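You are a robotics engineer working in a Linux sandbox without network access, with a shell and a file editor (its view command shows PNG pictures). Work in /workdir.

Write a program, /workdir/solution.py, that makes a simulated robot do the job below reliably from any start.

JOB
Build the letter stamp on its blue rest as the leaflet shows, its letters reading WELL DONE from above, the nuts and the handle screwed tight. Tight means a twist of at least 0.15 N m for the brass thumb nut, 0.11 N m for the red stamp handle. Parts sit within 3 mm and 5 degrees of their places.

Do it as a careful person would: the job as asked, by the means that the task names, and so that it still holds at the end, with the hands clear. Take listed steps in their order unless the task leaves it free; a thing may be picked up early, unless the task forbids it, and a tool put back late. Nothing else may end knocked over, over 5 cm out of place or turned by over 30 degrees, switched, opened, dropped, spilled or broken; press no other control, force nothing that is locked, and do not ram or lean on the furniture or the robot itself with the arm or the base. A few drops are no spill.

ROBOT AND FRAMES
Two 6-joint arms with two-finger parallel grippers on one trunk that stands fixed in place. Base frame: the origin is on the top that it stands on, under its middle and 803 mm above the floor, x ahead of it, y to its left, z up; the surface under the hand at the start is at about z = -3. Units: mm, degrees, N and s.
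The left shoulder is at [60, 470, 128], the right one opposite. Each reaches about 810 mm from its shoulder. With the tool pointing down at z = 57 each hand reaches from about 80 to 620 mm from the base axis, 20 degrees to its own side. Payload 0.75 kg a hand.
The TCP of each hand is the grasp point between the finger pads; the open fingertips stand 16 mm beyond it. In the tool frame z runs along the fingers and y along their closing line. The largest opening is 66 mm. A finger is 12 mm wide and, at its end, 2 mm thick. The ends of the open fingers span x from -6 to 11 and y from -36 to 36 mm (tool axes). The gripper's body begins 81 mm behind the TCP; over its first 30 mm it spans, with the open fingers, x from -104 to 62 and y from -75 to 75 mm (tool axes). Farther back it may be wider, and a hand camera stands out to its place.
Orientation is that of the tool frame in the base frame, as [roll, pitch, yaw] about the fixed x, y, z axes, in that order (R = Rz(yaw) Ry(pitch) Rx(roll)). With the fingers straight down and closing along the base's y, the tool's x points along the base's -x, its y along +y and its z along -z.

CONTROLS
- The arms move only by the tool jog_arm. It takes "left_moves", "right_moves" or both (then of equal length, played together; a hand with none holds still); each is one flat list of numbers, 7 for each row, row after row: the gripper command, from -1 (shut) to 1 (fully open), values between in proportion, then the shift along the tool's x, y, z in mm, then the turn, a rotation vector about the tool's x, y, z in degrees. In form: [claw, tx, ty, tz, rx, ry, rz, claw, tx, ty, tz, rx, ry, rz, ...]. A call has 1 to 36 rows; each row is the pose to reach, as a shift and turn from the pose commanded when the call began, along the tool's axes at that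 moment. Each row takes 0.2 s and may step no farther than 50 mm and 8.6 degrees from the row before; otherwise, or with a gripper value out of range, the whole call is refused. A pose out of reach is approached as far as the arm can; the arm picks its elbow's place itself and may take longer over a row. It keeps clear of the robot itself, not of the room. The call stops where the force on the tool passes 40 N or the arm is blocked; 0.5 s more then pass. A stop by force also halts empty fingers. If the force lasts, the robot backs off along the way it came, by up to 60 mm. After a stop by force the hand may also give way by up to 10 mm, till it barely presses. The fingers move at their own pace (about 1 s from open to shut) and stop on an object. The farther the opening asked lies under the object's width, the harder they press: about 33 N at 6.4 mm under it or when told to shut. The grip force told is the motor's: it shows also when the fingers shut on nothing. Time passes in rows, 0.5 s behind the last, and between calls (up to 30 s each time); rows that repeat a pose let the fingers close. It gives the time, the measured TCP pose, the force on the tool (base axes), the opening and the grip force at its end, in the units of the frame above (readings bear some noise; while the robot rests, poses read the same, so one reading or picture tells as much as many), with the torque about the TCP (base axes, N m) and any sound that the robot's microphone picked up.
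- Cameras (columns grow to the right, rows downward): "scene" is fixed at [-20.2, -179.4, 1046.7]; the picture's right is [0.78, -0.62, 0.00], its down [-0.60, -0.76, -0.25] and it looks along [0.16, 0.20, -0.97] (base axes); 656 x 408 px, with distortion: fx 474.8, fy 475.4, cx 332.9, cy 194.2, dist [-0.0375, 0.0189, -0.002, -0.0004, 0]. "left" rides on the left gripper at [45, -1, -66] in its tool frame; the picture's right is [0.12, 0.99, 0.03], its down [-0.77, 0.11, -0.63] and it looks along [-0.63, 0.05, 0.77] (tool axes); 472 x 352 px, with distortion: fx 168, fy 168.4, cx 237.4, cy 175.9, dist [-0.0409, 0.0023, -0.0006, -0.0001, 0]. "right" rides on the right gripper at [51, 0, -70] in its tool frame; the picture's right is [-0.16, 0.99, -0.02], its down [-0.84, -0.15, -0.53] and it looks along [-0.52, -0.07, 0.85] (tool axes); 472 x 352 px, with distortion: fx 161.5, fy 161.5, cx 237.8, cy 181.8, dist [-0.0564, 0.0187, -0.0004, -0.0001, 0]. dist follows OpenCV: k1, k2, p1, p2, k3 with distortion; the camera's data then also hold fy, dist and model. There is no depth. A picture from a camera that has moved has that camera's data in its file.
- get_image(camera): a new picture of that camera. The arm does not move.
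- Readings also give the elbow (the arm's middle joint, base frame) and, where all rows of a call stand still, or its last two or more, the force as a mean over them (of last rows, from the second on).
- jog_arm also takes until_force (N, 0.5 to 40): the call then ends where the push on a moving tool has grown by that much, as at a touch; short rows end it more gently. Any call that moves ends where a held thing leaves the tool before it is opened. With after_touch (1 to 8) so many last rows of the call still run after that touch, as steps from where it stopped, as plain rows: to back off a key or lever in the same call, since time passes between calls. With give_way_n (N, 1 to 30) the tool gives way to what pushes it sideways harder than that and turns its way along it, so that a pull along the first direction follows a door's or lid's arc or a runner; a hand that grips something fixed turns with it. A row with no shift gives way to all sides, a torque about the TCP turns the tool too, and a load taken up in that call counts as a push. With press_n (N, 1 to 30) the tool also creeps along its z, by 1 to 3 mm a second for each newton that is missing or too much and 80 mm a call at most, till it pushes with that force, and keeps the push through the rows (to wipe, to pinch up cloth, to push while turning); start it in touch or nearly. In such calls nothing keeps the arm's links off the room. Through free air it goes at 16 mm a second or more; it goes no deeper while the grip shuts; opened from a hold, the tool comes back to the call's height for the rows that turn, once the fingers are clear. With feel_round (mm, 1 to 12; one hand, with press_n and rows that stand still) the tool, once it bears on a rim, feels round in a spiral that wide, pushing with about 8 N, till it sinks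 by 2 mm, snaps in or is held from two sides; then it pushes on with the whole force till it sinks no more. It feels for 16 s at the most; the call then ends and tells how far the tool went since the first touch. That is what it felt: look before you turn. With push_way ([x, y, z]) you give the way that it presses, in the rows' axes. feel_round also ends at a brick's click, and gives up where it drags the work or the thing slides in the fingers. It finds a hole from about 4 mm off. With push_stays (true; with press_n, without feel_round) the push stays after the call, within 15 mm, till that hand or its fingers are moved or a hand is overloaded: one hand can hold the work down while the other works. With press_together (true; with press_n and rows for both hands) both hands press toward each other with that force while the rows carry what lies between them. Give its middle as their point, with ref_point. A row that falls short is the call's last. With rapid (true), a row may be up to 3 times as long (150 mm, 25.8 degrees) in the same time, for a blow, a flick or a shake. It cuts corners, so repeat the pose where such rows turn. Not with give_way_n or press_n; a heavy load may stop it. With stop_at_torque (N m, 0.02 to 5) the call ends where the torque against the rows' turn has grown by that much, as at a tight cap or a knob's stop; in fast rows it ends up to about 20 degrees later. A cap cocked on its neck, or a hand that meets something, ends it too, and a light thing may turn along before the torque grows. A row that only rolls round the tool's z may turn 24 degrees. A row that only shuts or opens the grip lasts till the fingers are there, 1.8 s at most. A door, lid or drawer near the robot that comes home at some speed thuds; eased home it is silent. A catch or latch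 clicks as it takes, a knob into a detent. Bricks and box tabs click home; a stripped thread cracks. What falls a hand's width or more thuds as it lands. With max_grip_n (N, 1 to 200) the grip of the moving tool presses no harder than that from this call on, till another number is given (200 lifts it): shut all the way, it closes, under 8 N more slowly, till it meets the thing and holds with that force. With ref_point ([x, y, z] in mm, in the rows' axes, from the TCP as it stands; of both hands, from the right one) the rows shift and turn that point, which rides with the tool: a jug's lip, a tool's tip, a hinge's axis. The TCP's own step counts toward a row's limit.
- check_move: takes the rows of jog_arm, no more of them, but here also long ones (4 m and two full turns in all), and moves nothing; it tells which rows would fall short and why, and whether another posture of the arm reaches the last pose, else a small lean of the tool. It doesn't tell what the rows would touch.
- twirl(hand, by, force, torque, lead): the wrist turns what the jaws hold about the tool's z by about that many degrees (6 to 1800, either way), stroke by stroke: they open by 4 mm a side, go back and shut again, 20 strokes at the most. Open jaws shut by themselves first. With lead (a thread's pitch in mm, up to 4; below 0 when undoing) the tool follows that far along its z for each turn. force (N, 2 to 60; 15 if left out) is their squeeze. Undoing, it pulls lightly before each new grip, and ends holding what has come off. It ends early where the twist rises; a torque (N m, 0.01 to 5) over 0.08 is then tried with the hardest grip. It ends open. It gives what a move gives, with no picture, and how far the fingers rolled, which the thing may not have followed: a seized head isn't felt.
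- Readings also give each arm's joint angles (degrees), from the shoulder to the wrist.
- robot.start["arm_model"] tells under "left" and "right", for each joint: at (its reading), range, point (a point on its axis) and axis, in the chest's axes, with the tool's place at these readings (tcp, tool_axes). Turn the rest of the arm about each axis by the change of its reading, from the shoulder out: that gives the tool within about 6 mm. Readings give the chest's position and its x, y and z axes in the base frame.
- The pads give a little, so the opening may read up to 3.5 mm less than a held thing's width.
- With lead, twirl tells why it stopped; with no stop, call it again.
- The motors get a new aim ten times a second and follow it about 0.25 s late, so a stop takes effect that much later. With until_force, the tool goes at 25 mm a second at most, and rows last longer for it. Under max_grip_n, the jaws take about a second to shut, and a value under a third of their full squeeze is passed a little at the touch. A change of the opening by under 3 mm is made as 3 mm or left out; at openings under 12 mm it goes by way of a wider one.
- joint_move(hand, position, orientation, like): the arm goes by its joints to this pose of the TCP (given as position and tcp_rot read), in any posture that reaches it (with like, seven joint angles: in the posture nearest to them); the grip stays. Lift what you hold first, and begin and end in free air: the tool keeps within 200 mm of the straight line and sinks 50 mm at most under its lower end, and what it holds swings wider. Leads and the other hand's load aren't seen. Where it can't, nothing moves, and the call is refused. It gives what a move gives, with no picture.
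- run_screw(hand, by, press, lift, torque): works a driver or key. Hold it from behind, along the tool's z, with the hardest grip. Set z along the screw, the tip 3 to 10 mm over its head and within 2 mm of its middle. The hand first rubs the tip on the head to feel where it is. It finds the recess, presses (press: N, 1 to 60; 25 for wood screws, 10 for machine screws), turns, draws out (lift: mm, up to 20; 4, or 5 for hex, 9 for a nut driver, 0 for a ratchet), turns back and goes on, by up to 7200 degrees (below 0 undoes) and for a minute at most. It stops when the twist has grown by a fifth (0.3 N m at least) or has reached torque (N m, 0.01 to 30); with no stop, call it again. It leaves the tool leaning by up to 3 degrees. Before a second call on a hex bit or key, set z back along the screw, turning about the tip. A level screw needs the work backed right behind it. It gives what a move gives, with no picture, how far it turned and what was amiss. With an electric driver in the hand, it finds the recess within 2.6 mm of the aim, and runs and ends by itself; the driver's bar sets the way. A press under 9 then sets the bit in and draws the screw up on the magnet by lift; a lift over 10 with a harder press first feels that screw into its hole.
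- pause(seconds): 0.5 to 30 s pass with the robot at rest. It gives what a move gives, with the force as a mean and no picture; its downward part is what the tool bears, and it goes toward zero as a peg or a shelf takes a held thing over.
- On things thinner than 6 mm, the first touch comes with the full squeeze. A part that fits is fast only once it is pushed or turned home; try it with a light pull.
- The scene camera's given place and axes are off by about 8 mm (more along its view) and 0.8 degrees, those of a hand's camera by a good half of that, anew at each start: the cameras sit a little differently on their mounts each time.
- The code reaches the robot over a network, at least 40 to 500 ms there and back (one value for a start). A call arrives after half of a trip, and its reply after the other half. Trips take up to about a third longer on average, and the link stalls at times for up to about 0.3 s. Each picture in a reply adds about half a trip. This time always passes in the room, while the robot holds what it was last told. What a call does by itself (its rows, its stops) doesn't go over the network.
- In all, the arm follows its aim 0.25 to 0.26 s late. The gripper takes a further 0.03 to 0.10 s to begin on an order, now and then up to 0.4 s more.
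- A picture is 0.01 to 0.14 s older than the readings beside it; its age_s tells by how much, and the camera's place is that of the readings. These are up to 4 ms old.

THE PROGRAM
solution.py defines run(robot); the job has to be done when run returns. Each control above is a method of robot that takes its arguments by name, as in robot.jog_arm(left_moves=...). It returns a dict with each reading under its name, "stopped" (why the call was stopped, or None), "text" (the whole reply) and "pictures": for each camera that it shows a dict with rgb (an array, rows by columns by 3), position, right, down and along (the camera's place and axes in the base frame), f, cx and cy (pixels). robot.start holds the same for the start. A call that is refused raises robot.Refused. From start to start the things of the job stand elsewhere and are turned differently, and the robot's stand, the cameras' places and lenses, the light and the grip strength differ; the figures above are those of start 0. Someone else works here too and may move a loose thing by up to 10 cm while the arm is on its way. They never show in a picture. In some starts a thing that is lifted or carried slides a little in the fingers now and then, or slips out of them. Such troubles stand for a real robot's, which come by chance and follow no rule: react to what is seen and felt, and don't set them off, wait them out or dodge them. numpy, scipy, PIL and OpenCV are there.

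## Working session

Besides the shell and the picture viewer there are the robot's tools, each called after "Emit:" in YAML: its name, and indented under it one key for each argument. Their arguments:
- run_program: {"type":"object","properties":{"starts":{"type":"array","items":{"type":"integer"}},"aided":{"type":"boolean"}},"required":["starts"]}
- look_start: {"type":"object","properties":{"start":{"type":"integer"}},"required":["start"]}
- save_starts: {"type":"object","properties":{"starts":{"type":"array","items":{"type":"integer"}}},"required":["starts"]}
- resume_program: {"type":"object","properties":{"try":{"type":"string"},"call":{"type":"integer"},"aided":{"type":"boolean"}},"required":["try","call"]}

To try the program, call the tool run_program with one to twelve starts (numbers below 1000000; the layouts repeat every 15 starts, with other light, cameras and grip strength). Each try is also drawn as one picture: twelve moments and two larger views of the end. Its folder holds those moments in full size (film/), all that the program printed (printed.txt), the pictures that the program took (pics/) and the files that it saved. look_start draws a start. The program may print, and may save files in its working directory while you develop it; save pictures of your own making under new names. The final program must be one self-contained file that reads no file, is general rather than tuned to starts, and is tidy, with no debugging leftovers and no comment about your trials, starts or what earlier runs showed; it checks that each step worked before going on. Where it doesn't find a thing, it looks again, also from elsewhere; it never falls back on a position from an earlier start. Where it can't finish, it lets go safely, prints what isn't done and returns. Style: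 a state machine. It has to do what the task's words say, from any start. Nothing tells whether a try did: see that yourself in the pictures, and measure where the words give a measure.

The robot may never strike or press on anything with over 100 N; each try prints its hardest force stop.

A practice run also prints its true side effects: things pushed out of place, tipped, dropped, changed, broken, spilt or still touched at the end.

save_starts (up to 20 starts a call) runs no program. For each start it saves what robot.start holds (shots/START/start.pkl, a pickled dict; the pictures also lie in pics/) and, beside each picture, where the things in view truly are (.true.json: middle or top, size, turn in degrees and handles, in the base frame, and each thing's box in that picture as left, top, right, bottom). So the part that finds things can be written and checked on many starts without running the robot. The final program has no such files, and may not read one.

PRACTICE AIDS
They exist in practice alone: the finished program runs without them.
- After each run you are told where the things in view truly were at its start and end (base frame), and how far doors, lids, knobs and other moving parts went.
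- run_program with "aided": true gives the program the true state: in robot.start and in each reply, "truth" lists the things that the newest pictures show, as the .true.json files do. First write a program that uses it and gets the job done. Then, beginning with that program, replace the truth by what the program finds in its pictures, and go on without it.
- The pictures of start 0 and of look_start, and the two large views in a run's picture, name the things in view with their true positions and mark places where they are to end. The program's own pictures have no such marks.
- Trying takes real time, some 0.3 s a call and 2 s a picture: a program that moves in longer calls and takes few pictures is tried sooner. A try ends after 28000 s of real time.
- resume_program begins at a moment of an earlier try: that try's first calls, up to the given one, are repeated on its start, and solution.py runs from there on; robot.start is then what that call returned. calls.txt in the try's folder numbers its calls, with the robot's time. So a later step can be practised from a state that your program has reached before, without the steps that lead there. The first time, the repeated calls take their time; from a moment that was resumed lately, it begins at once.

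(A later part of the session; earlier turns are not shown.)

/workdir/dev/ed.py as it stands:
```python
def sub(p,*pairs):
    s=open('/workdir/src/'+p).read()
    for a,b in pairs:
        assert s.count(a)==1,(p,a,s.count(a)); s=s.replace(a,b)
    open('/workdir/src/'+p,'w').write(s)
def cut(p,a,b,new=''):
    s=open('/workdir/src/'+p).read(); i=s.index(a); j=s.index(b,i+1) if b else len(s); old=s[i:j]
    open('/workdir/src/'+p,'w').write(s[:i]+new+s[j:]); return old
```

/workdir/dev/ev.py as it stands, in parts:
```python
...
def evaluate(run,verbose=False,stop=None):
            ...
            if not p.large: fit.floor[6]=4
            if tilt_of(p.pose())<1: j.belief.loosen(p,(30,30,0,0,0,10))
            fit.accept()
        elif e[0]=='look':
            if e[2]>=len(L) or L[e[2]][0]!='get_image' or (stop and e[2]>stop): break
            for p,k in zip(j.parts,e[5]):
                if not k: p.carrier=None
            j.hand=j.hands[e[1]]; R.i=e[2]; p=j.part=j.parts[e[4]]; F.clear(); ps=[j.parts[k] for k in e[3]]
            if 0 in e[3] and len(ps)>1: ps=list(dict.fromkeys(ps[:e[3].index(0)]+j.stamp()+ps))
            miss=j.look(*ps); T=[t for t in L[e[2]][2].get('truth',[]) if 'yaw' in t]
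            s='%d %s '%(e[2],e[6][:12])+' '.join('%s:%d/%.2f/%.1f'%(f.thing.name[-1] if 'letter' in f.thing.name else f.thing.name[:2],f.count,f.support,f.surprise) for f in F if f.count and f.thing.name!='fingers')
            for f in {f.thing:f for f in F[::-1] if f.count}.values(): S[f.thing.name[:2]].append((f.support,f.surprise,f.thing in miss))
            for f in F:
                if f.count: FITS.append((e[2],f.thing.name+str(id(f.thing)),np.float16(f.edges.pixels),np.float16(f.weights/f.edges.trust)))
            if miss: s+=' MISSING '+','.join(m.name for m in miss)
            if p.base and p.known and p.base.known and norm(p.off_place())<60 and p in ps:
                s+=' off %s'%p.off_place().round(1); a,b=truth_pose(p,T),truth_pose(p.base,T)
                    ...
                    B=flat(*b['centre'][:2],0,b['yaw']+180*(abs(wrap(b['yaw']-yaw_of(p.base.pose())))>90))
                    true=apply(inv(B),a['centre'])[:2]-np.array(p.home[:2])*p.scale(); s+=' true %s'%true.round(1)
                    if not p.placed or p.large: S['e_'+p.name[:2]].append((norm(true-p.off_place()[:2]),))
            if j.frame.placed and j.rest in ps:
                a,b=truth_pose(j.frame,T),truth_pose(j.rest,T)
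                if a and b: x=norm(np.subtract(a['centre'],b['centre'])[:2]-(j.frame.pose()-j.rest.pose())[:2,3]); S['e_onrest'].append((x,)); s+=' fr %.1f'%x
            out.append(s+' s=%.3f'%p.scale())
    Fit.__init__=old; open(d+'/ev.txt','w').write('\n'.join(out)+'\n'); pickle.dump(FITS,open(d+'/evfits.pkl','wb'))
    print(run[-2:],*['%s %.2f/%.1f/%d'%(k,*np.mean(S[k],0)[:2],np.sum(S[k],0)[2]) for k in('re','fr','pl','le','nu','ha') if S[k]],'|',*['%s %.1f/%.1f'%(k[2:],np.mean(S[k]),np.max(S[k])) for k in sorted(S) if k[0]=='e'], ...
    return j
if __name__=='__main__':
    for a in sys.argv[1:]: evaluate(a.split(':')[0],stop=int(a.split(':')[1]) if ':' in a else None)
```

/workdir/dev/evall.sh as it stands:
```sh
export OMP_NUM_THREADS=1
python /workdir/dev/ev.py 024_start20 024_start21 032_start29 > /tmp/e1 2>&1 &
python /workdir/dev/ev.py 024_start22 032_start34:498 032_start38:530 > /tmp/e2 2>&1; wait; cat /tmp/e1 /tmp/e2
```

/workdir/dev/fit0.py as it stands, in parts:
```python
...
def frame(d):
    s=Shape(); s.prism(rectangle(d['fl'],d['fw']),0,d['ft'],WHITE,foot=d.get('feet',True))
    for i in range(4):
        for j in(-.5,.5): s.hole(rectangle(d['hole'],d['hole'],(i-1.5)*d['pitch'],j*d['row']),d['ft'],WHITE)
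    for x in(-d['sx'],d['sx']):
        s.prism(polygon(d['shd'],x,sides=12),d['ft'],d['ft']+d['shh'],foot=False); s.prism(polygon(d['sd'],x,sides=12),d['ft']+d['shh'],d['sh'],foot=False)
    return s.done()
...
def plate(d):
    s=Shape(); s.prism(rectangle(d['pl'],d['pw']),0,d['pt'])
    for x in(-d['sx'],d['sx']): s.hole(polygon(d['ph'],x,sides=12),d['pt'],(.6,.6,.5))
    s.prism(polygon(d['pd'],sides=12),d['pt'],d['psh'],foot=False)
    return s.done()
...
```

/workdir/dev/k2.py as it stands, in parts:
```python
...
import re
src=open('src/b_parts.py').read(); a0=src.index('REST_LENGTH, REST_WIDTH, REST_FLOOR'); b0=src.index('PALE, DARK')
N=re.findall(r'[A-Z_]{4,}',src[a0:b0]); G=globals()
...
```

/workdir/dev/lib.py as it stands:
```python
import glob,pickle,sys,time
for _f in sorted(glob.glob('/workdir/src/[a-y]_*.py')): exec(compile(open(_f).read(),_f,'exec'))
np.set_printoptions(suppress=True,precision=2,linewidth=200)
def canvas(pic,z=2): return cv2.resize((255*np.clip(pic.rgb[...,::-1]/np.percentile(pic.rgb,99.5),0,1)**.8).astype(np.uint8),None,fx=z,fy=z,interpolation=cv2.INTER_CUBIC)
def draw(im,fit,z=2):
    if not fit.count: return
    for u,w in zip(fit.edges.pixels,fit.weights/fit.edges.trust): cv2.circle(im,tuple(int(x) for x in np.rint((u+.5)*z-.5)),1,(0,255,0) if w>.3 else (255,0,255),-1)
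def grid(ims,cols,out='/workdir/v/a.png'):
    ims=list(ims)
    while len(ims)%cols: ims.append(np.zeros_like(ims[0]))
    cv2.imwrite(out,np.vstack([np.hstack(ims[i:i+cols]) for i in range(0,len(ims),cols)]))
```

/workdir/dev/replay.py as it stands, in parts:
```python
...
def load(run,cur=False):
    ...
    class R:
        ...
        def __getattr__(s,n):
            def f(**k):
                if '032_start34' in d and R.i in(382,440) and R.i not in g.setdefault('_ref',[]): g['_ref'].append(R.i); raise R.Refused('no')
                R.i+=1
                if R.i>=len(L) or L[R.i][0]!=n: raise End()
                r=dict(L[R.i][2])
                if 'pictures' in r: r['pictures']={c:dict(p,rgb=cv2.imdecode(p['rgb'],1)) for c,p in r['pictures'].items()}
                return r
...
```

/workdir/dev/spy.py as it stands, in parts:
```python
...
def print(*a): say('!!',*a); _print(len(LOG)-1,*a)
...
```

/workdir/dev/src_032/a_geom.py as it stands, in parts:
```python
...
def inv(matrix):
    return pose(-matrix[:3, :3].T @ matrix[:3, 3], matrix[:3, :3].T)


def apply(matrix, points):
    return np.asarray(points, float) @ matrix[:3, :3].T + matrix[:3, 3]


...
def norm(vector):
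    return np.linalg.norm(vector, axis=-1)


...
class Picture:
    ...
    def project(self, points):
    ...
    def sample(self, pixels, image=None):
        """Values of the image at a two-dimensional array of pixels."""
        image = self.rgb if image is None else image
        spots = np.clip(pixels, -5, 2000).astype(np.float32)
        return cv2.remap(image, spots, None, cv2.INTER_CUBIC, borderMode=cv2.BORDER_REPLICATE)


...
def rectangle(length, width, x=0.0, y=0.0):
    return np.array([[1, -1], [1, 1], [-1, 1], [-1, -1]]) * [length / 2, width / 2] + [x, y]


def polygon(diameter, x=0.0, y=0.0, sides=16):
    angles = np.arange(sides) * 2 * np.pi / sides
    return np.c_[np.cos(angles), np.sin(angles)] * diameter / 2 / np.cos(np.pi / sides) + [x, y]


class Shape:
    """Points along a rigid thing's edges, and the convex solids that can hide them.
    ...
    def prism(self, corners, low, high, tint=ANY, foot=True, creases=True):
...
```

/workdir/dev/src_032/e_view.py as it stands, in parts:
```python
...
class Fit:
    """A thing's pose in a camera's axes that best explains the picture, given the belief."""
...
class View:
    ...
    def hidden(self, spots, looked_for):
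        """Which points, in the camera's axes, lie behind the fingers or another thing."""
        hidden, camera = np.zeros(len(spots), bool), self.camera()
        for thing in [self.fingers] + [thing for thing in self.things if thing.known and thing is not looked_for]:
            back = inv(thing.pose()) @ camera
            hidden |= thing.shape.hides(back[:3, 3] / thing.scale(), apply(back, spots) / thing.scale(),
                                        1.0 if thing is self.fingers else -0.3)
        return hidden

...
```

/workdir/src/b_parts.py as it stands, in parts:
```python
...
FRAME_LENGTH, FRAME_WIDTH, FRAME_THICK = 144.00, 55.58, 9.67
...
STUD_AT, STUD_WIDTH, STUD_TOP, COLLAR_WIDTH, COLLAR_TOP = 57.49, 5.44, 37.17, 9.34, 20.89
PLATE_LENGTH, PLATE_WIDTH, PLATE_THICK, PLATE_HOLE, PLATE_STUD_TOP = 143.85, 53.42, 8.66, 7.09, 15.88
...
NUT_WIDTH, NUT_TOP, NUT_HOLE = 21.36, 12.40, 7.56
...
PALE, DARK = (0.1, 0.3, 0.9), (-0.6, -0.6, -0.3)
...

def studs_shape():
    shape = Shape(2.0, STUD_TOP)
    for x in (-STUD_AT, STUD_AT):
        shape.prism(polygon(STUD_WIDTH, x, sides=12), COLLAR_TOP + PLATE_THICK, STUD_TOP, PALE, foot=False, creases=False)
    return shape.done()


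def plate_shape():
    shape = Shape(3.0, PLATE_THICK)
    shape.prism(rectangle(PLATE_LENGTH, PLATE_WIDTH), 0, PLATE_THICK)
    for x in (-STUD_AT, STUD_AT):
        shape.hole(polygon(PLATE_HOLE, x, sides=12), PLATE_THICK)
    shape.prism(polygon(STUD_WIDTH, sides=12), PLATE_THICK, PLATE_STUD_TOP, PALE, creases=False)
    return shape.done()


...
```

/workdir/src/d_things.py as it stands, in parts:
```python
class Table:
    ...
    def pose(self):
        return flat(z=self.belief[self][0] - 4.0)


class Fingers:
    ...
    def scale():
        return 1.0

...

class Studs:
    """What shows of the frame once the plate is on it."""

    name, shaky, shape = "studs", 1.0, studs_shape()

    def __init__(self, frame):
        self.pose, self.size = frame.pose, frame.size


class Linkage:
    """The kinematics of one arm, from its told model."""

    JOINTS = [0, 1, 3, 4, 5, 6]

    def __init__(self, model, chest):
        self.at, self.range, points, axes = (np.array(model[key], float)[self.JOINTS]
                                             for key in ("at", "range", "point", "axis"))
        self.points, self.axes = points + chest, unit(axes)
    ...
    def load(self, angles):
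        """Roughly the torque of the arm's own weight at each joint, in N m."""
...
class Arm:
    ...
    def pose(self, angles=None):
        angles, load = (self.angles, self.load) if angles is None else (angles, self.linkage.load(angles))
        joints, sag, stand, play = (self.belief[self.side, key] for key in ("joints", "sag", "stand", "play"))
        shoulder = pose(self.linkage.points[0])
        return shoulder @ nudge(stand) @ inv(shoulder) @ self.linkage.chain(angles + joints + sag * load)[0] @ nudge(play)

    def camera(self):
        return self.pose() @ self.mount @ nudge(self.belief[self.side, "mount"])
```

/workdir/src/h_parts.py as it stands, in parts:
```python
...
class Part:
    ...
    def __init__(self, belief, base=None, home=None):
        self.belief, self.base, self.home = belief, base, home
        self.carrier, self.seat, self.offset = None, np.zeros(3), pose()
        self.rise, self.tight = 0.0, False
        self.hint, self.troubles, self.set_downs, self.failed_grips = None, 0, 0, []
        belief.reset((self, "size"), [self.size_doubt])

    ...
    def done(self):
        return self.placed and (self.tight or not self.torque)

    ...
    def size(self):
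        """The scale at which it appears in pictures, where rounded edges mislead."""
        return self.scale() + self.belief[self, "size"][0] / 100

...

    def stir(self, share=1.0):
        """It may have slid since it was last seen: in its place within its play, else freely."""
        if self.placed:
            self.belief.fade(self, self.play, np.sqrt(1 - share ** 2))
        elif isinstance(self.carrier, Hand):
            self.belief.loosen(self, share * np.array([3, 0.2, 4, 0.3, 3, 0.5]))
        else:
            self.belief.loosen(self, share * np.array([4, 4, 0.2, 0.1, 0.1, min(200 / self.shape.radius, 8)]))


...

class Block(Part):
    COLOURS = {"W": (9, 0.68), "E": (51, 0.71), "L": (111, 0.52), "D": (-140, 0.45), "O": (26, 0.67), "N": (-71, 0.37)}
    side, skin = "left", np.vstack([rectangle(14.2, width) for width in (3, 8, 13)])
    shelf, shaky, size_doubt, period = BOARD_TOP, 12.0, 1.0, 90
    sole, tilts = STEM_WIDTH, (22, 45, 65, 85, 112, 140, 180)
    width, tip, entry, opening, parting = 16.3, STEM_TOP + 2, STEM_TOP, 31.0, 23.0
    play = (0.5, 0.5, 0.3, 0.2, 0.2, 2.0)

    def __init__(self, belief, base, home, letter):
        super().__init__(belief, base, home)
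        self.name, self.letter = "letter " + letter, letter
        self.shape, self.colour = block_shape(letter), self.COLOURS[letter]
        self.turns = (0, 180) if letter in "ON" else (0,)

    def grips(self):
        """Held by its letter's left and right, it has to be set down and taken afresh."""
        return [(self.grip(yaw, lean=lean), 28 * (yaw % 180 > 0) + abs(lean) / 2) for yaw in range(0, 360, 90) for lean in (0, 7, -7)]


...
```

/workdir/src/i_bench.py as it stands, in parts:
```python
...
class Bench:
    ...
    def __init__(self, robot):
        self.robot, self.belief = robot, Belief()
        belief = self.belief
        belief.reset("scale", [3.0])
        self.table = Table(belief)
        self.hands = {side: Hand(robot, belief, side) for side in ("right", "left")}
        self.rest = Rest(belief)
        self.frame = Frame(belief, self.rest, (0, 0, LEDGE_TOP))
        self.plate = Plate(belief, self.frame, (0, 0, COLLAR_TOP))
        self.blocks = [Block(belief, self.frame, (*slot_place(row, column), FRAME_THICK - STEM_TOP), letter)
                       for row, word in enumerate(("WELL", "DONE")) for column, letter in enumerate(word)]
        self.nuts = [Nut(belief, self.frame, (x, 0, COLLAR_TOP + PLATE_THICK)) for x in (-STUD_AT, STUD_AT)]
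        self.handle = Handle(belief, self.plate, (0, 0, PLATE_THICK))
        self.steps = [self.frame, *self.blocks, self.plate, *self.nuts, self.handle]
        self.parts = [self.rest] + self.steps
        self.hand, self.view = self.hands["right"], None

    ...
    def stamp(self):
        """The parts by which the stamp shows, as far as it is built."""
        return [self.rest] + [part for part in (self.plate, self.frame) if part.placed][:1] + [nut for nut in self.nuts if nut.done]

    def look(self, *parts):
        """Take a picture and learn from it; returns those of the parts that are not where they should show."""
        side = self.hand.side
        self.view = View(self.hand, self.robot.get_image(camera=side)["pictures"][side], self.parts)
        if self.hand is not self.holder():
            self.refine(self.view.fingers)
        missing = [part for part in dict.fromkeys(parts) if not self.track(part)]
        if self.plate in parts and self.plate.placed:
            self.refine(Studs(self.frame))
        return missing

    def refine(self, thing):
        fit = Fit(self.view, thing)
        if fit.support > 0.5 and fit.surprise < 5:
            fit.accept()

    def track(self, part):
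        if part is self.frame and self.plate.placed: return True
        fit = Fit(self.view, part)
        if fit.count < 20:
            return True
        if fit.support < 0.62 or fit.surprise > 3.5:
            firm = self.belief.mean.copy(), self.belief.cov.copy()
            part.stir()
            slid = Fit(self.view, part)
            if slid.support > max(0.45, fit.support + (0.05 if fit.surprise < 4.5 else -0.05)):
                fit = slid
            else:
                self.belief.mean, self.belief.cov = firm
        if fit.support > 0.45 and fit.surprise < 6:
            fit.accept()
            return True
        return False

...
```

View /workdir/v/a.png

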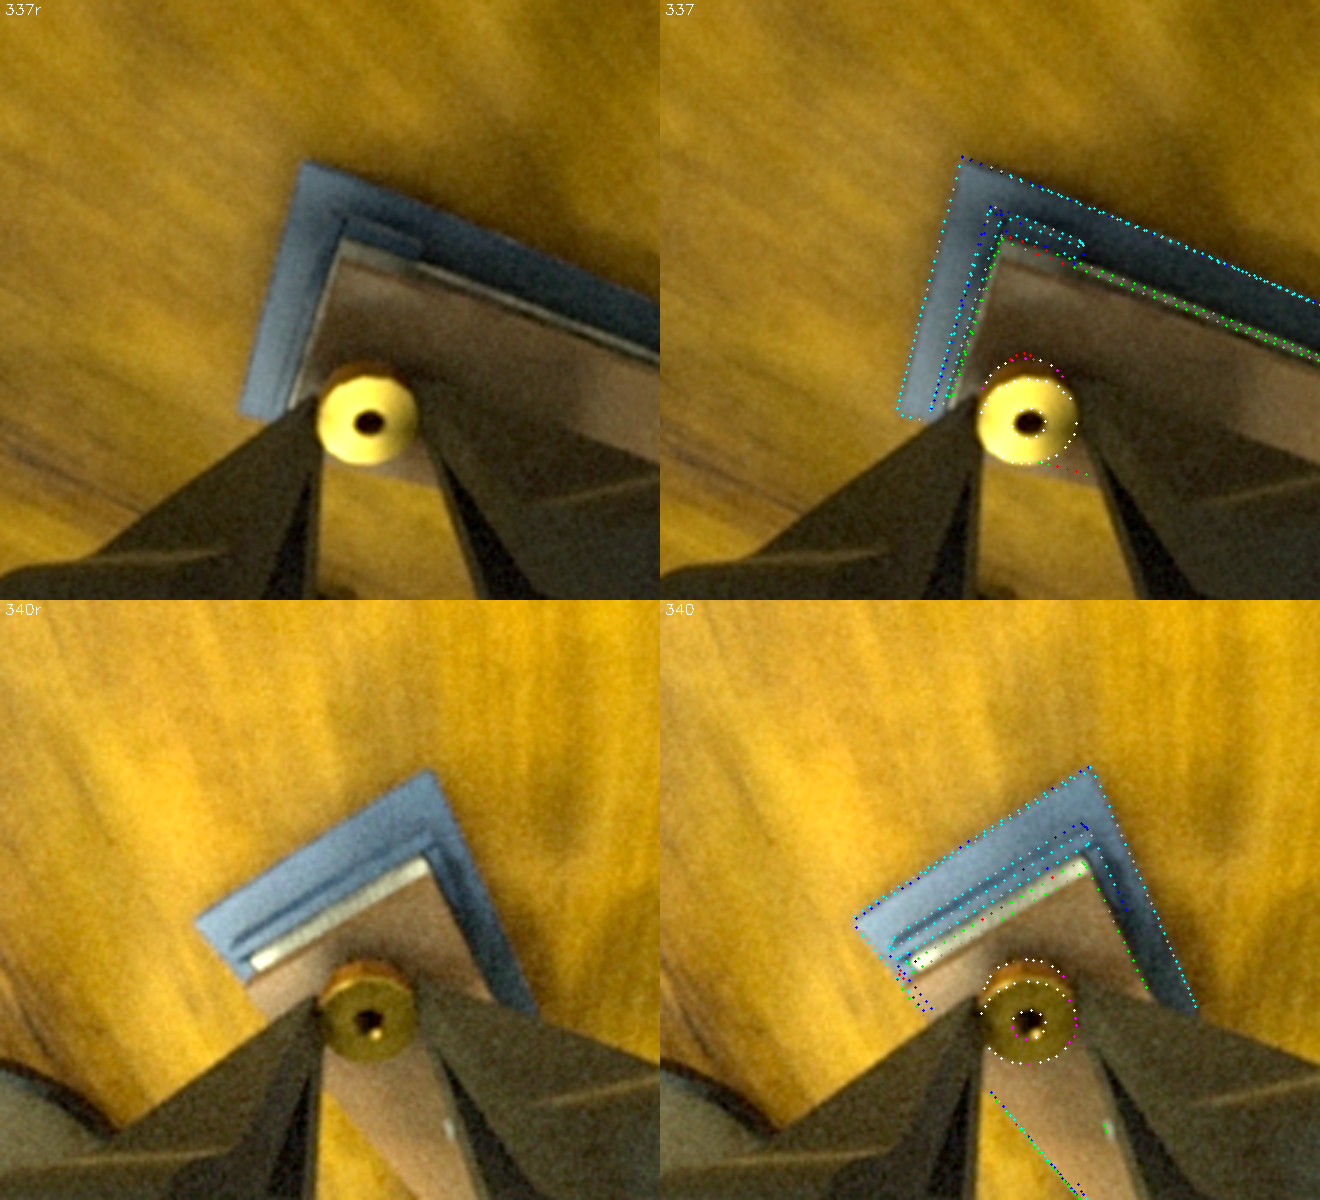

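```bash
cd /workdir && cat > /tmp/e.py <<'EOF'
exec(open('/workdir/dev/ed.py').read())
cut('b_parts.py','def studs_shape','def plate_shape','''def stack_shape():
    shape, top = Shape(3.0, COLLAR_TOP), COLLAR_TOP + PLATE_THICK
    shape.prism(rectangle(FRAME_LENGTH, FRAME_WIDTH), 0, FRAME_THICK, PALE)
    shape.prism(rectangle(PLATE_LENGTH, PLATE_WIDTH), COLLAR_TOP, top)
    for x in (-STUD_AT, 0, STUD_AT):
        shape.prism(polygon(STUD_WIDTH, x, sides=12), top, STUD_TOP, PALE, foot=False, creases=False)
    return shape.done()


''')
cut('d_things.py','class Studs','class Linkage','''class Stack:
    """The frame with the plate on it, seen as one thing: their edges are easily taken for each other."""

    name, shaky, shape, placed = "stack", 1.0, stack_shape(), True

    def __init__(self, frame, plate):
        self.pose, self.size, self.stir, self.members = frame.pose, frame.size, frame.stir, (frame, plate)


''')
sub('e_view.py',("if thing.known and thing is not looked_for]","if thing.known and thing not in looked_for.members]"))
sub('h_parts.py',("self.belief, self.base, self.home = belief, base, home","self.belief, self.base, self.home, self.members = belief, base, home, (self,)"))
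cut('h_parts.py','''
    def stir(self, share=1.0):
        super()''','''

class Block''')
sub('i_bench.py',("        self.steps = [self.frame","        self.stack = Stack(self.frame, self.plate)\n        self.steps = [self.frame"),
("""        return [self.rest] + [part for part in (self.plate, self.frame) if part.placed][:1] + [nut for nut in self.nuts if nut.done]""",
"""        body = [self.stack] if self.plate.placed else [self.frame] if self.frame.placed else []
        return [self.rest] + body + [nut for nut in self.nuts if nut.done]"""),
("""        if self.plate in parts and self.plate.placed:
            self.refine(Studs(self.frame))""","""        if self.stack in parts and self.stack not in missing and REF:
            self.plate.stir(0.3)
            self.refine(self.plate)"""),
("        if part is self.frame and self.plate.placed: return True\n",""))
EOF
python /tmp/e.py; python - <<'EOF'
s=open('/workdir/dev/ev.py').read()
s=s.replace("ps=list(dict.fromkeys(ps[:e[3].index(0)]+j.stamp()+ps))","ps=list(dict.fromkeys(ps[:e[3].index(0)]+j.stamp()+[x for x in ps if x is p or not(j.plate.placed and x in(j.frame,j.plate))]))")
s=s.replace("('re','fr','pl','le','nu','ha')","('re','fr','st','pl','le','nu','ha')")
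open('/workdir/dev/ev.py','w').write(s)
EOF
X="REF=0" bash dev/evall.sh; X="REF=1" bash dev/evall.sh
```

```text
20 re 0.74/1.9/0 fr 0.82/1.8/0 st 0.68/2.0/0 pl 0.75/1.2/0 le 0.78/1.7/0 nu 0.70/2.8/0 | fr 0.7/0.9 le 0.7/1.2 nu 1.5/1.8 onrest 1.0/3.0 pl 0.9/1.7 s=1.038
21 re 0.74/1.9/0 fr 0.85/1.3/0 st 0.69/2.2/0 pl 0.78/1.7/0 le 0.81/1.7/0 nu 0.68/2.6/0 ha 0.68/2.1/0 | fr 0.2/0.5 ha 0.9/1.2 le 0.6/1.3 nu 1.6/2.7 onrest 0.8/2.1 pl 0.7/0.9 s=0.973
29 re 0.74/2.0/1 fr 0.82/1.7/0 st 0.67/1.6/0 pl 0.79/1.4/0 le 0.79/1.6/0 nu 0.69/2.0/0 | fr 1.2/1.4 le 0.5/1.1 nu 0.8/1.3 onrest 0.7/3.1 pl 0.4/1.0 s=0.982
22 re 0.73/1.8/0 fr 0.77/1.8/0 st 0.66/2.6/0 pl 0.80/1.6/0 le 0.74/1.9/0 nu 0.70/2.7/0 ha 0.63/2.3/0 | fr 0.8/1.0 ha 0.6/1.0 le 0.7/1.1 nu 1.1/1.6 onrest 0.8/2.6 pl 0.9/1.4 s=0.963
34 re 0.58/2.4/13 fr 0.82/1.6/0 st 0.56/2.0/2 pl 0.75/1.6/0 le 0.77/1.7/0 nu 0.70/2.1/0 | fr 2.8/5.9 le 0.7/1.3 nu 1.1/2.4 onrest 0.7/2.0 pl 1.2/1.7 s=0.985
38 re 0.66/1.7/0 fr 0.80/1.5/0 st 0.54/2.7/2 pl 0.68/1.3/0 le 0.78/1.7/0 nu 0.71/1.8/0 | fr 0.4/0.7 le 0.8/1.5 nu 1.5/2.5 onrest 0.5/1.4 pl 0.5/1.1 s=0.957
20 re 0.74/1.9/0 fr 0.82/1.8/0 st 0.68/2.0/0 pl 0.74/1.0/0 le 0.78/1.8/0 nu 0.70/2.8/0 | fr 0.7/0.9 le 0.7/1.3 nu 1.4/1.8 onrest 1.0/3.1 pl 0.9/1.7 s=1.039
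21 re 0.74/1.9/0 fr 0.85/1.3/0 st 0.69/2.2/0 pl 0.72/1.7/0 le 0.81/1.7/0 nu 0.68/2.6/0 ha 0.68/1.9/0 | fr 0.2/0.5 ha 1.0/1.3 le 0.6/1.3 nu 1.6/2.6 onrest 0.8/2.1 pl 0.7/0.9 s=0.972
29 re 0.74/2.0/1 fr 0.82/1.7/0 st 0.67/1.4/0 pl 0.80/1.2/0 le 0.79/1.6/0 nu 0.69/1.9/0 | fr 1.2/1.4 le 0.5/1.1 nu 0.8/1.3 onrest 0.8/3.1 pl 0.4/1.0 s=0.982
22 re 0.73/1.8/0 fr 0.77/1.8/0 st 0.66/2.4/0 pl 0.72/2.0/0 le 0.74/1.9/0 nu 0.70/2.8/0 ha 0.64/2.2/0 | fr 0.8/1.0 ha 0.5/0.7 le 0.7/1.1 nu 0.9/1.5 onrest 0.8/2.4 pl 0.9/1.4 s=0.963
34 re 0.58/2.4/13 fr 0.82/1.6/0 st 0.56/2.1/2 pl 0.65/1.3/0 le 0.77/1.7/0 nu 0.70/2.1/0 | fr 2.8/5.9 le 0.7/1.3 nu 1.1/2.3 onrest 0.7/1.9 pl 1.2/1.7 s=0.986
38 re 0.66/1.7/0 fr 0.80/1.5/0 st 0.54/2.7/2 pl 0.60/1.3/0 le 0.78/1.7/0 nu 0.72/1.8/0 | fr 0.4/0.7 le 0.8/1.5 nu 1.5/2.5 onrest 0.6/1.4 pl 0.5/1.1 s=0.958
```

```bash
cd /workdir && F=ev python dev/show2.py 024_start20 4 5 200 140 265 200 389r 389 394r 394 400r 400 407r 407 2>&1 | tail -1; grep -h " nu:" runs/024_start20/ev.txt | cut -c1-200 | head -40
```

```text
KeyError: 'pictures'
385 grasp<new nu:51/0.77/2.0 s=1.038
388 grasp<new nu:56/0.70/1.9 s=1.038
392 watch<carry nu:46/0.83/1.5 re:209/0.50/2.8 re:209/0.50/1.4 st:59/0.71/3.2 pl:65/0.80/1.2 off [ 1.3  1.3 44.4] true [-0.3  1.6] fr 0.6 s=1.039
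394 watch<touch nu:45/0.76/1.1 re:155/0.55/0.9 re:154/0.55/0.9 st:116/0.71/2.7 pl:88/0.78/1.8 off [ 0.4  0.2 16.4] true [-1.1  0.5] fr 0.6 s=1.038
397 watch<height nu:45/0.46/5.9 nu:45/0.79/1.8 re:181/0.59/1.8 re:185/0.60/1.2 st:125/0.69/1.4 pl:85/0.75/1.0 off [ 0.3 -1.   6.5] true [-0.1  0.6] fr 1.0 s=1.038
400 watch<height nu:45/0.72/1.4 re:161/0.56/2.9 re:160/0.56/2.1 st:135/0.69/2.3 pl:118/0.71/0.8 off [ 0.8 -0.2  5.8] true [ 0.  -0.3] fr 0.7 s=1.039
406 regrip<screw re:166/0.57/1.6 re:171/0.58/1.1 st:130/0.64/2.3 nu:56/0.70/3.3 pl:102/0.73/1.2 off [-0.3 -0.6  6.4] true [ 0.  -0.3] fr 0.3 s=1.039
415 regrip<screw re:169/0.64/1.9 st:129/0.64/2.0 nu:56/0.71/3.2 pl:102/0.71/0.4 off [-0.2 -0.7  5.7] true [ 0.  -0.3] fr 0.4 s=1.039
425 regrip<screw re:171/0.58/0.9 re:175/0.59/0.5 st:128/0.63/1.4 nu:56/0.67/3.2 pl:100/0.71/0.8 off [-0.  -0.7  4.4] true [ 0.  -0.3] fr 0.3 s=1.039
434 regrip<screw re:174/0.61/1.0 re:178/0.61/0.9 st:122/0.67/1.7 nu:56/0.73/3.3 pl:102/0.74/0.7 off [-0.1 -0.6  3.6] true [-0.1  0.6] fr 0.6 s=1.039
442 regrip<screw re:167/0.60/0.9 re:172/0.60/0.9 st:132/0.66/2.1 nu:56/0.69/3.3 pl:105/0.76/0.9 off [-0.  -0.7  2.6] true [-0.1  0.6] fr 1.0 s=1.039
451 regrip<screw re:166/0.58/1.0 re:172/0.58/1.1 st:122/0.67/1.6 nu:56/0.70/3.3 pl:101/0.75/0.5 off [-0.1 -0.7  1.9] true [-0.1  0.6] fr 0.6 s=1.039
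460 regrip<screw re:174/0.56/0.8 re:178/0.57/0.7 st:128/0.64/1.0 nu:56/0.66/3.4 pl:100/0.74/0.4 off [-0.2 -0.7  1.1] true [-1.1  0.5] fr 1.4 s=1.039
469 regrip<screw re:122/0.58/1.2 re:129/0.59/0.9 st:136/0.67/2.2 nu:64/0.65/2.0 pl:108/0.72/1.4 off [-0.1 -0.4  0.6] true [-0.1  0.6] fr 0.9 s=1.039
```

```bash
cd /workdir && F=ev python dev/show2.py 024_start20 4 5 205 130 270 200 392r 392 394r 394 397r 397 406r 406 469r 469 385r 388r
```

```text
(no output)
```

View /workdir/v/a.png

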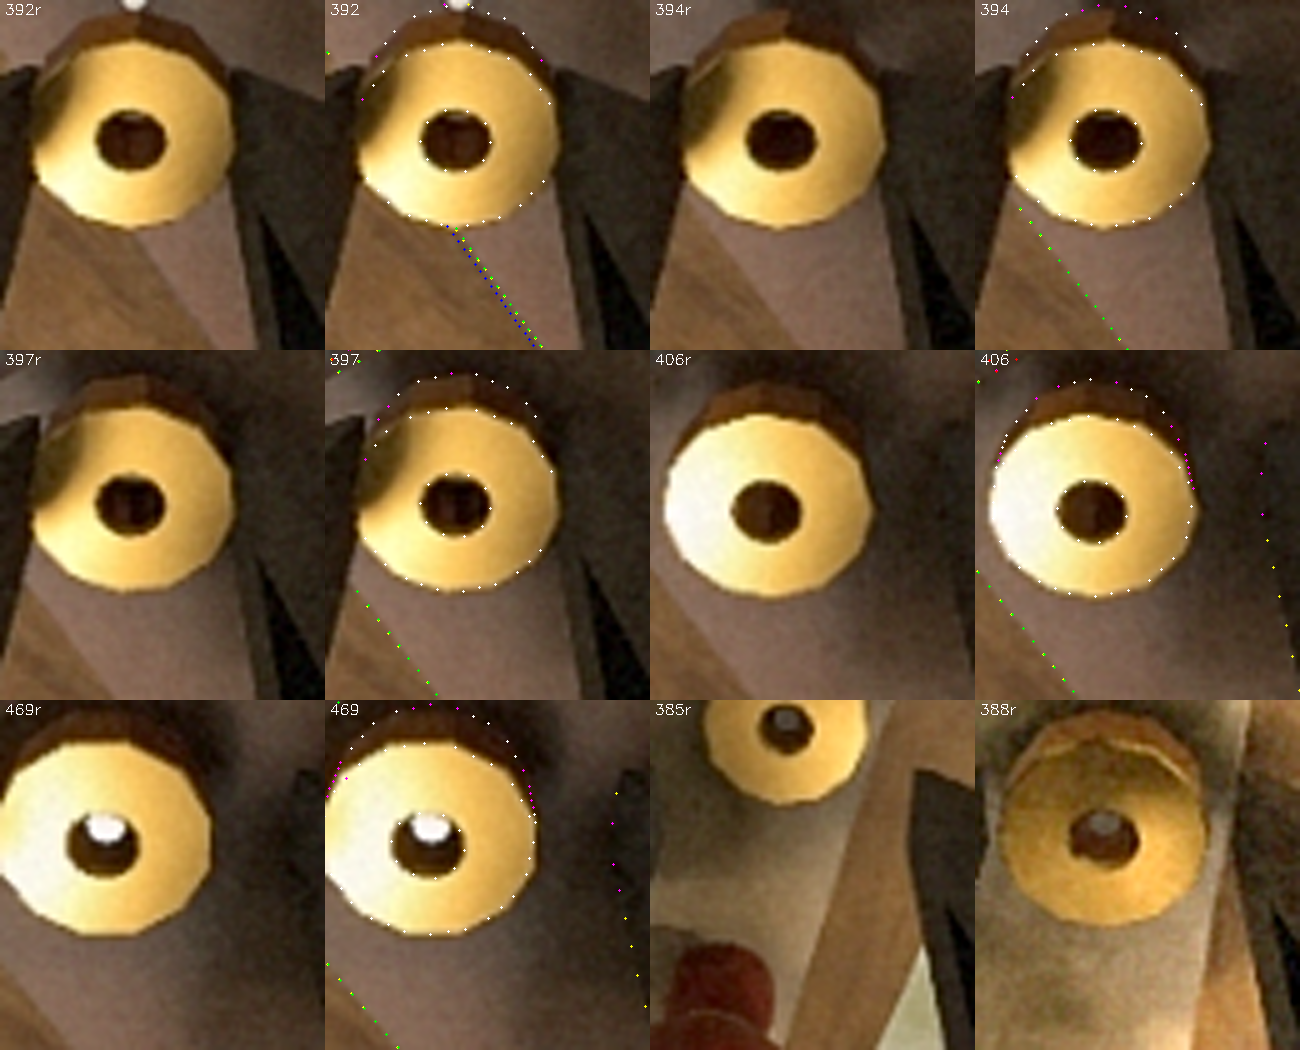

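```bash
cd /workdir && python - <<'EOF'
import pickle
for r,i in(('024_start20',385),('024_start20',469),('024_start22',490),('032_start38',327),('032_start29',345)):
    L=pickle.load(open('/workdir/runs/%s/log.pkl'%r,'rb'))
    while L[i][0]!='get_image': i+=1
    print([(t['name'][-5:],t['size'],t['centre']) for t in L[i][2]['truth'] if 'nut' in t['name'] or 'plate' in t['name']])
EOF
cat > dev/nutfit.py <<'EOF'
exec(open('/workdir/dev/ev.py').read().replace("__name__=='__main__'","0"))
D=[]; oa=Fit.accept
def acc(f):
    oa(f)
    if f.thing.name==sys.argv[1] and f.support>.6:
        v=f.view; D.append((RUN,v.picture,inv(v.camera())@f.thing.pose(),f.thing.scale(),v.fingers.shape,inv(v.fingers.pose())@v.camera(),f.thing.size(),isinstance(f.thing.carrier,Hand)))
Fit.accept=acc
for RUN,stop in (('024_start20',None),('024_start21',None),('024_start22',None),('032_start34',498),('032_start38',463)): evaluate(RUN,stop=stop)
pickle.dump(D,open('/tmp/%s.pkl'%sys.argv[1],'wb')); print(len(D))
EOF
X="REF=1" OMP_NUM_THREADS=1 python dev/nutfit.py nut | tail -1
```

```text
[('plate', [150.0, 56.0, 17.0], [157.0, -56.0, 43.0]), ('b nut', [24.0, 23.0, 13.0], [-2.0, -199.0, 11.0]), ('b nut', [24.0, 23.0, 13.0], [-1.0, -319.0, 11.0])]
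[('plate', [150.0, 56.0, 17.0], [157.0, -57.0, 43.0]), ('b nut', [24.0, 23.0, 13.0], [-2.0, -199.0, 11.0]), ('b nut', [24.0, 23.0, 13.0], [166.0, 3.0, 50.0])]
[('plate', [140.0, 52.0, 16.0], [198.0, 15.0, 36.0]), ('b nut', [22.0, 21.0, 12.0], [189.0, -40.0, 45.0]), ('b nut', [22.0, 21.0, 12.0], [209.0, 70.0, 41.0])]
[('plate', [139.0, 52.0, 16.0], [190.0, 16.0, 37.0]), ('b nut', [22.0, 21.0, 12.0], [-3.0, -200.0, 7.0]), ('b nut', [22.0, 21.0, 12.0], [36.0, -317.0, 7.0])]
[('plate', [142.0, 53.0, 16.0], [134.0, -22.0, 39.0]), ('b nut', [23.0, 22.0, 12.0], [143.0, 38.0, 47.0]), ('b nut', [23.0, 22.0, 12.0], [5.0, -301.0, 9.0])]
136
```

```bash
cd /workdir && cat > /tmp/b.py <<'EOF'
exec(open('/workdir/dev/lib.py').read())
D=pickle.load(open('/tmp/nut.pkl','rb')); ims=[]
for k,(run,pic,P,s,fs,back,size,held) in enumerate(D):
    if run!='024_start20' and run!='024_start21': continue
    t=np.arange(-100,101)*.14; g=np.dstack([*np.meshgrid(t,t),np.full((201,201),NUT_TOP)])*s
    im=pic.sample(pic.project(apply(P,g)))
    a=np.radians(np.arange(360)); r=np.arange(9,13,.05)
    g=np.dstack([np.cos(a)[:,None]*r,np.sin(a)[:,None]*r,np.full((360,len(r)),NUT_TOP)])*s
    v=pic.sample(pic.project(apply(P,g))).sum(2); d=np.maximum(-np.gradient(v,axis=1),0)**2; R=(d*r).sum(1)/d.sum(1)
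    f=abs(np.fft.rfft(R))/180
    if len(ims)<12 and k%4==2: ims.append(np.clip(im[...,::-1],0,255).astype(np.uint8)); print(k,'%.2f'%R.mean(),(f[8:17]*100).round().astype(int))
cv2.imwrite('/workdir/v/a.png',np.vstack([np.hstack(ims[:6]),np.hstack(ims[6:12])]))
EOF
python /tmp/b.py
```

```text
2 11.04 [ 7  2  1  2 17  2  1  2  1]
6 10.95 [ 8  2  5 10 18 11  6  5  3]
10 11.10 [ 4  2  2  1 15  1  0  2  2]
14 11.07 [ 2  1  1  1 13  1  0  1  3]
18 11.06 [12 13  9  5 15  5  1  2  4]
22 11.41 [ 3  3  2  9 21  5  6  8  2]
26 11.04 [ 2  0  1  2 14  2  1  0  1]
30 10.97 [ 0  1  3  1 13  1  1  1  2]
34 11.13 [ 8 13  4 18 10  4  4  2 11]
38 10.87 [ 6  5  1  4 13  1  1  0  2]
42 10.89 [ 9  2  3  2 14  2  1  1  2]
46 11.09 [ 1  1  2  2 13  0  1  1  1]/tmp/b.py:9: RuntimeWarning: invalid value encountered in divide
  v=pic.sample(pic.project(apply(P,g))).sum(2); d=np.maximum(-np.gradient(v,axis=1),0)**2; R=(d*r).sum(1)/d.sum(1)
```

View /workdir/v/a.png

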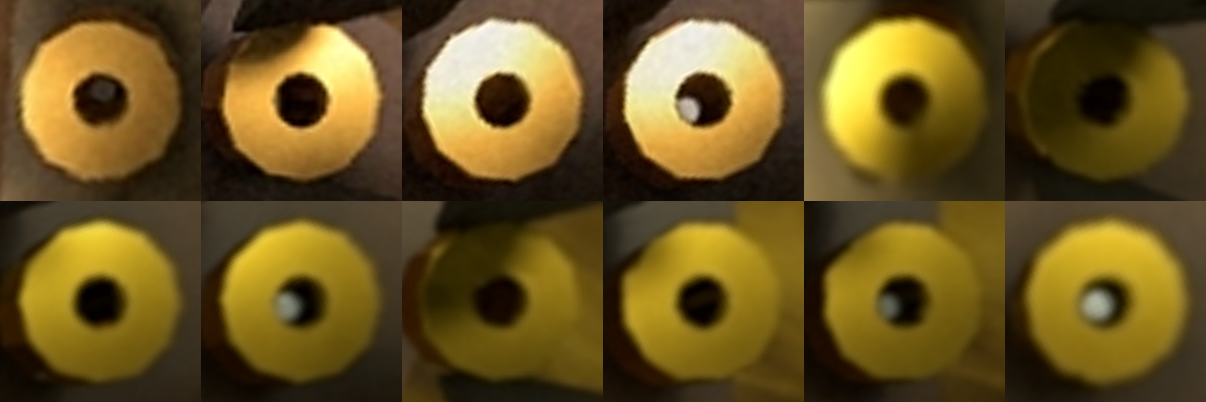

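```bash
cd /workdir && cat > /tmp/b.py <<'EOF'
exec(open('/workdir/dev/lib.py').read())
import collections
D=pickle.load(open('/tmp/nut.pkl','rb')); O=collections.defaultdict(list)
from scipy.optimize import least_squares
def edge(pic,P,s,pts):
    v=(pic.sample(pic.project(apply(P,pts*s))).clip(0)+10)**2.2; v=ndimage.uniform_filter1d(v,7,axis=0); d=norm(np.gradient(v,axis=1)); i=d.argmax(1); return i,d.max(1)/v.mean((1,2))
for k,(run,pic,P,s,fs,back,size,held) in enumerate(D):
    a=np.radians(np.arange(0,360,3)); out=[]
    for r in (np.arange(9.8,12.3,.05),np.arange(2.5,5,.05)):
        i,w=edge(pic,P,s,np.dstack([np.cos(a)[:,None]*r,np.sin(a)[:,None]*r,np.full((len(a),len(r)),NUT_TOP)]))
        x=least_squares(lambda x:x[0]+x[1]*np.cos(a)+x[2]*np.sin(a)-r[i],[r.mean(),0,0],loss='cauchy',f_scale=.2).x; out+=list(x)
    e=inv(P)[:3,3]; a=np.arctan2(e[1],e[0])+np.radians(np.arange(-30,31,3)); z=np.arange(-3,6,.1)
    i,w=edge(pic,P,s,np.dstack([(np.cos(a)*out[0]+out[1])[:,None]+0*z,(np.sin(a)*out[0]+out[2])[:,None]+0*z,z+0*a[:,None]]))
    O[run,held].append(out+[np.median(z[i])])
for k,v in O.items(): print(k,len(v),np.median(v,0).round(2).tolist(),np.std(v,0)[-1].round(1))
EOF
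python /tmp/b.py
```

```text
('024_start20', False) 12 [10.92, -0.03, -0.04, 4.0, 0.0, -0.02, 3.0] 1.1
('024_start20', True) 4 [10.83, -0.04, -0.03, 3.98, -0.03, -0.02, 1.65] 0.7
('024_start21', False) 28 [10.83, -0.08, 0.08, 3.84, -0.06, 0.0, 3.7] 0.8
('024_start21', True) 7 [10.87, -0.14, 0.01, 3.88, -0.03, 0.0, 3.2] 1.2
('024_start22', False) 33 [10.92, -0.06, 0.01, 3.83, -0.08, 0.1, 3.6] 1.0
('024_start22', True) 8 [10.87, -0.1, -0.02, 3.92, -0.1, -0.01, 2.65] 1.8
('032_start34', False) 15 [10.94, 0.08, 0.02, 3.99, 0.06, -0.03, 3.3] 0.9
('032_start34', True) 6 [11.05, -0.0, -0.07, 4.09, 0.07, 0.08, 3.05] 0.9
('032_start38', False) 15 [10.88, 0.05, 0.07, 3.85, -0.01, 0.07, 3.7] 1.0
('032_start38', True) 8 [10.88, 0.07, -0.06, 3.86, 0.02, -0.02, 3.1] 0.5
```

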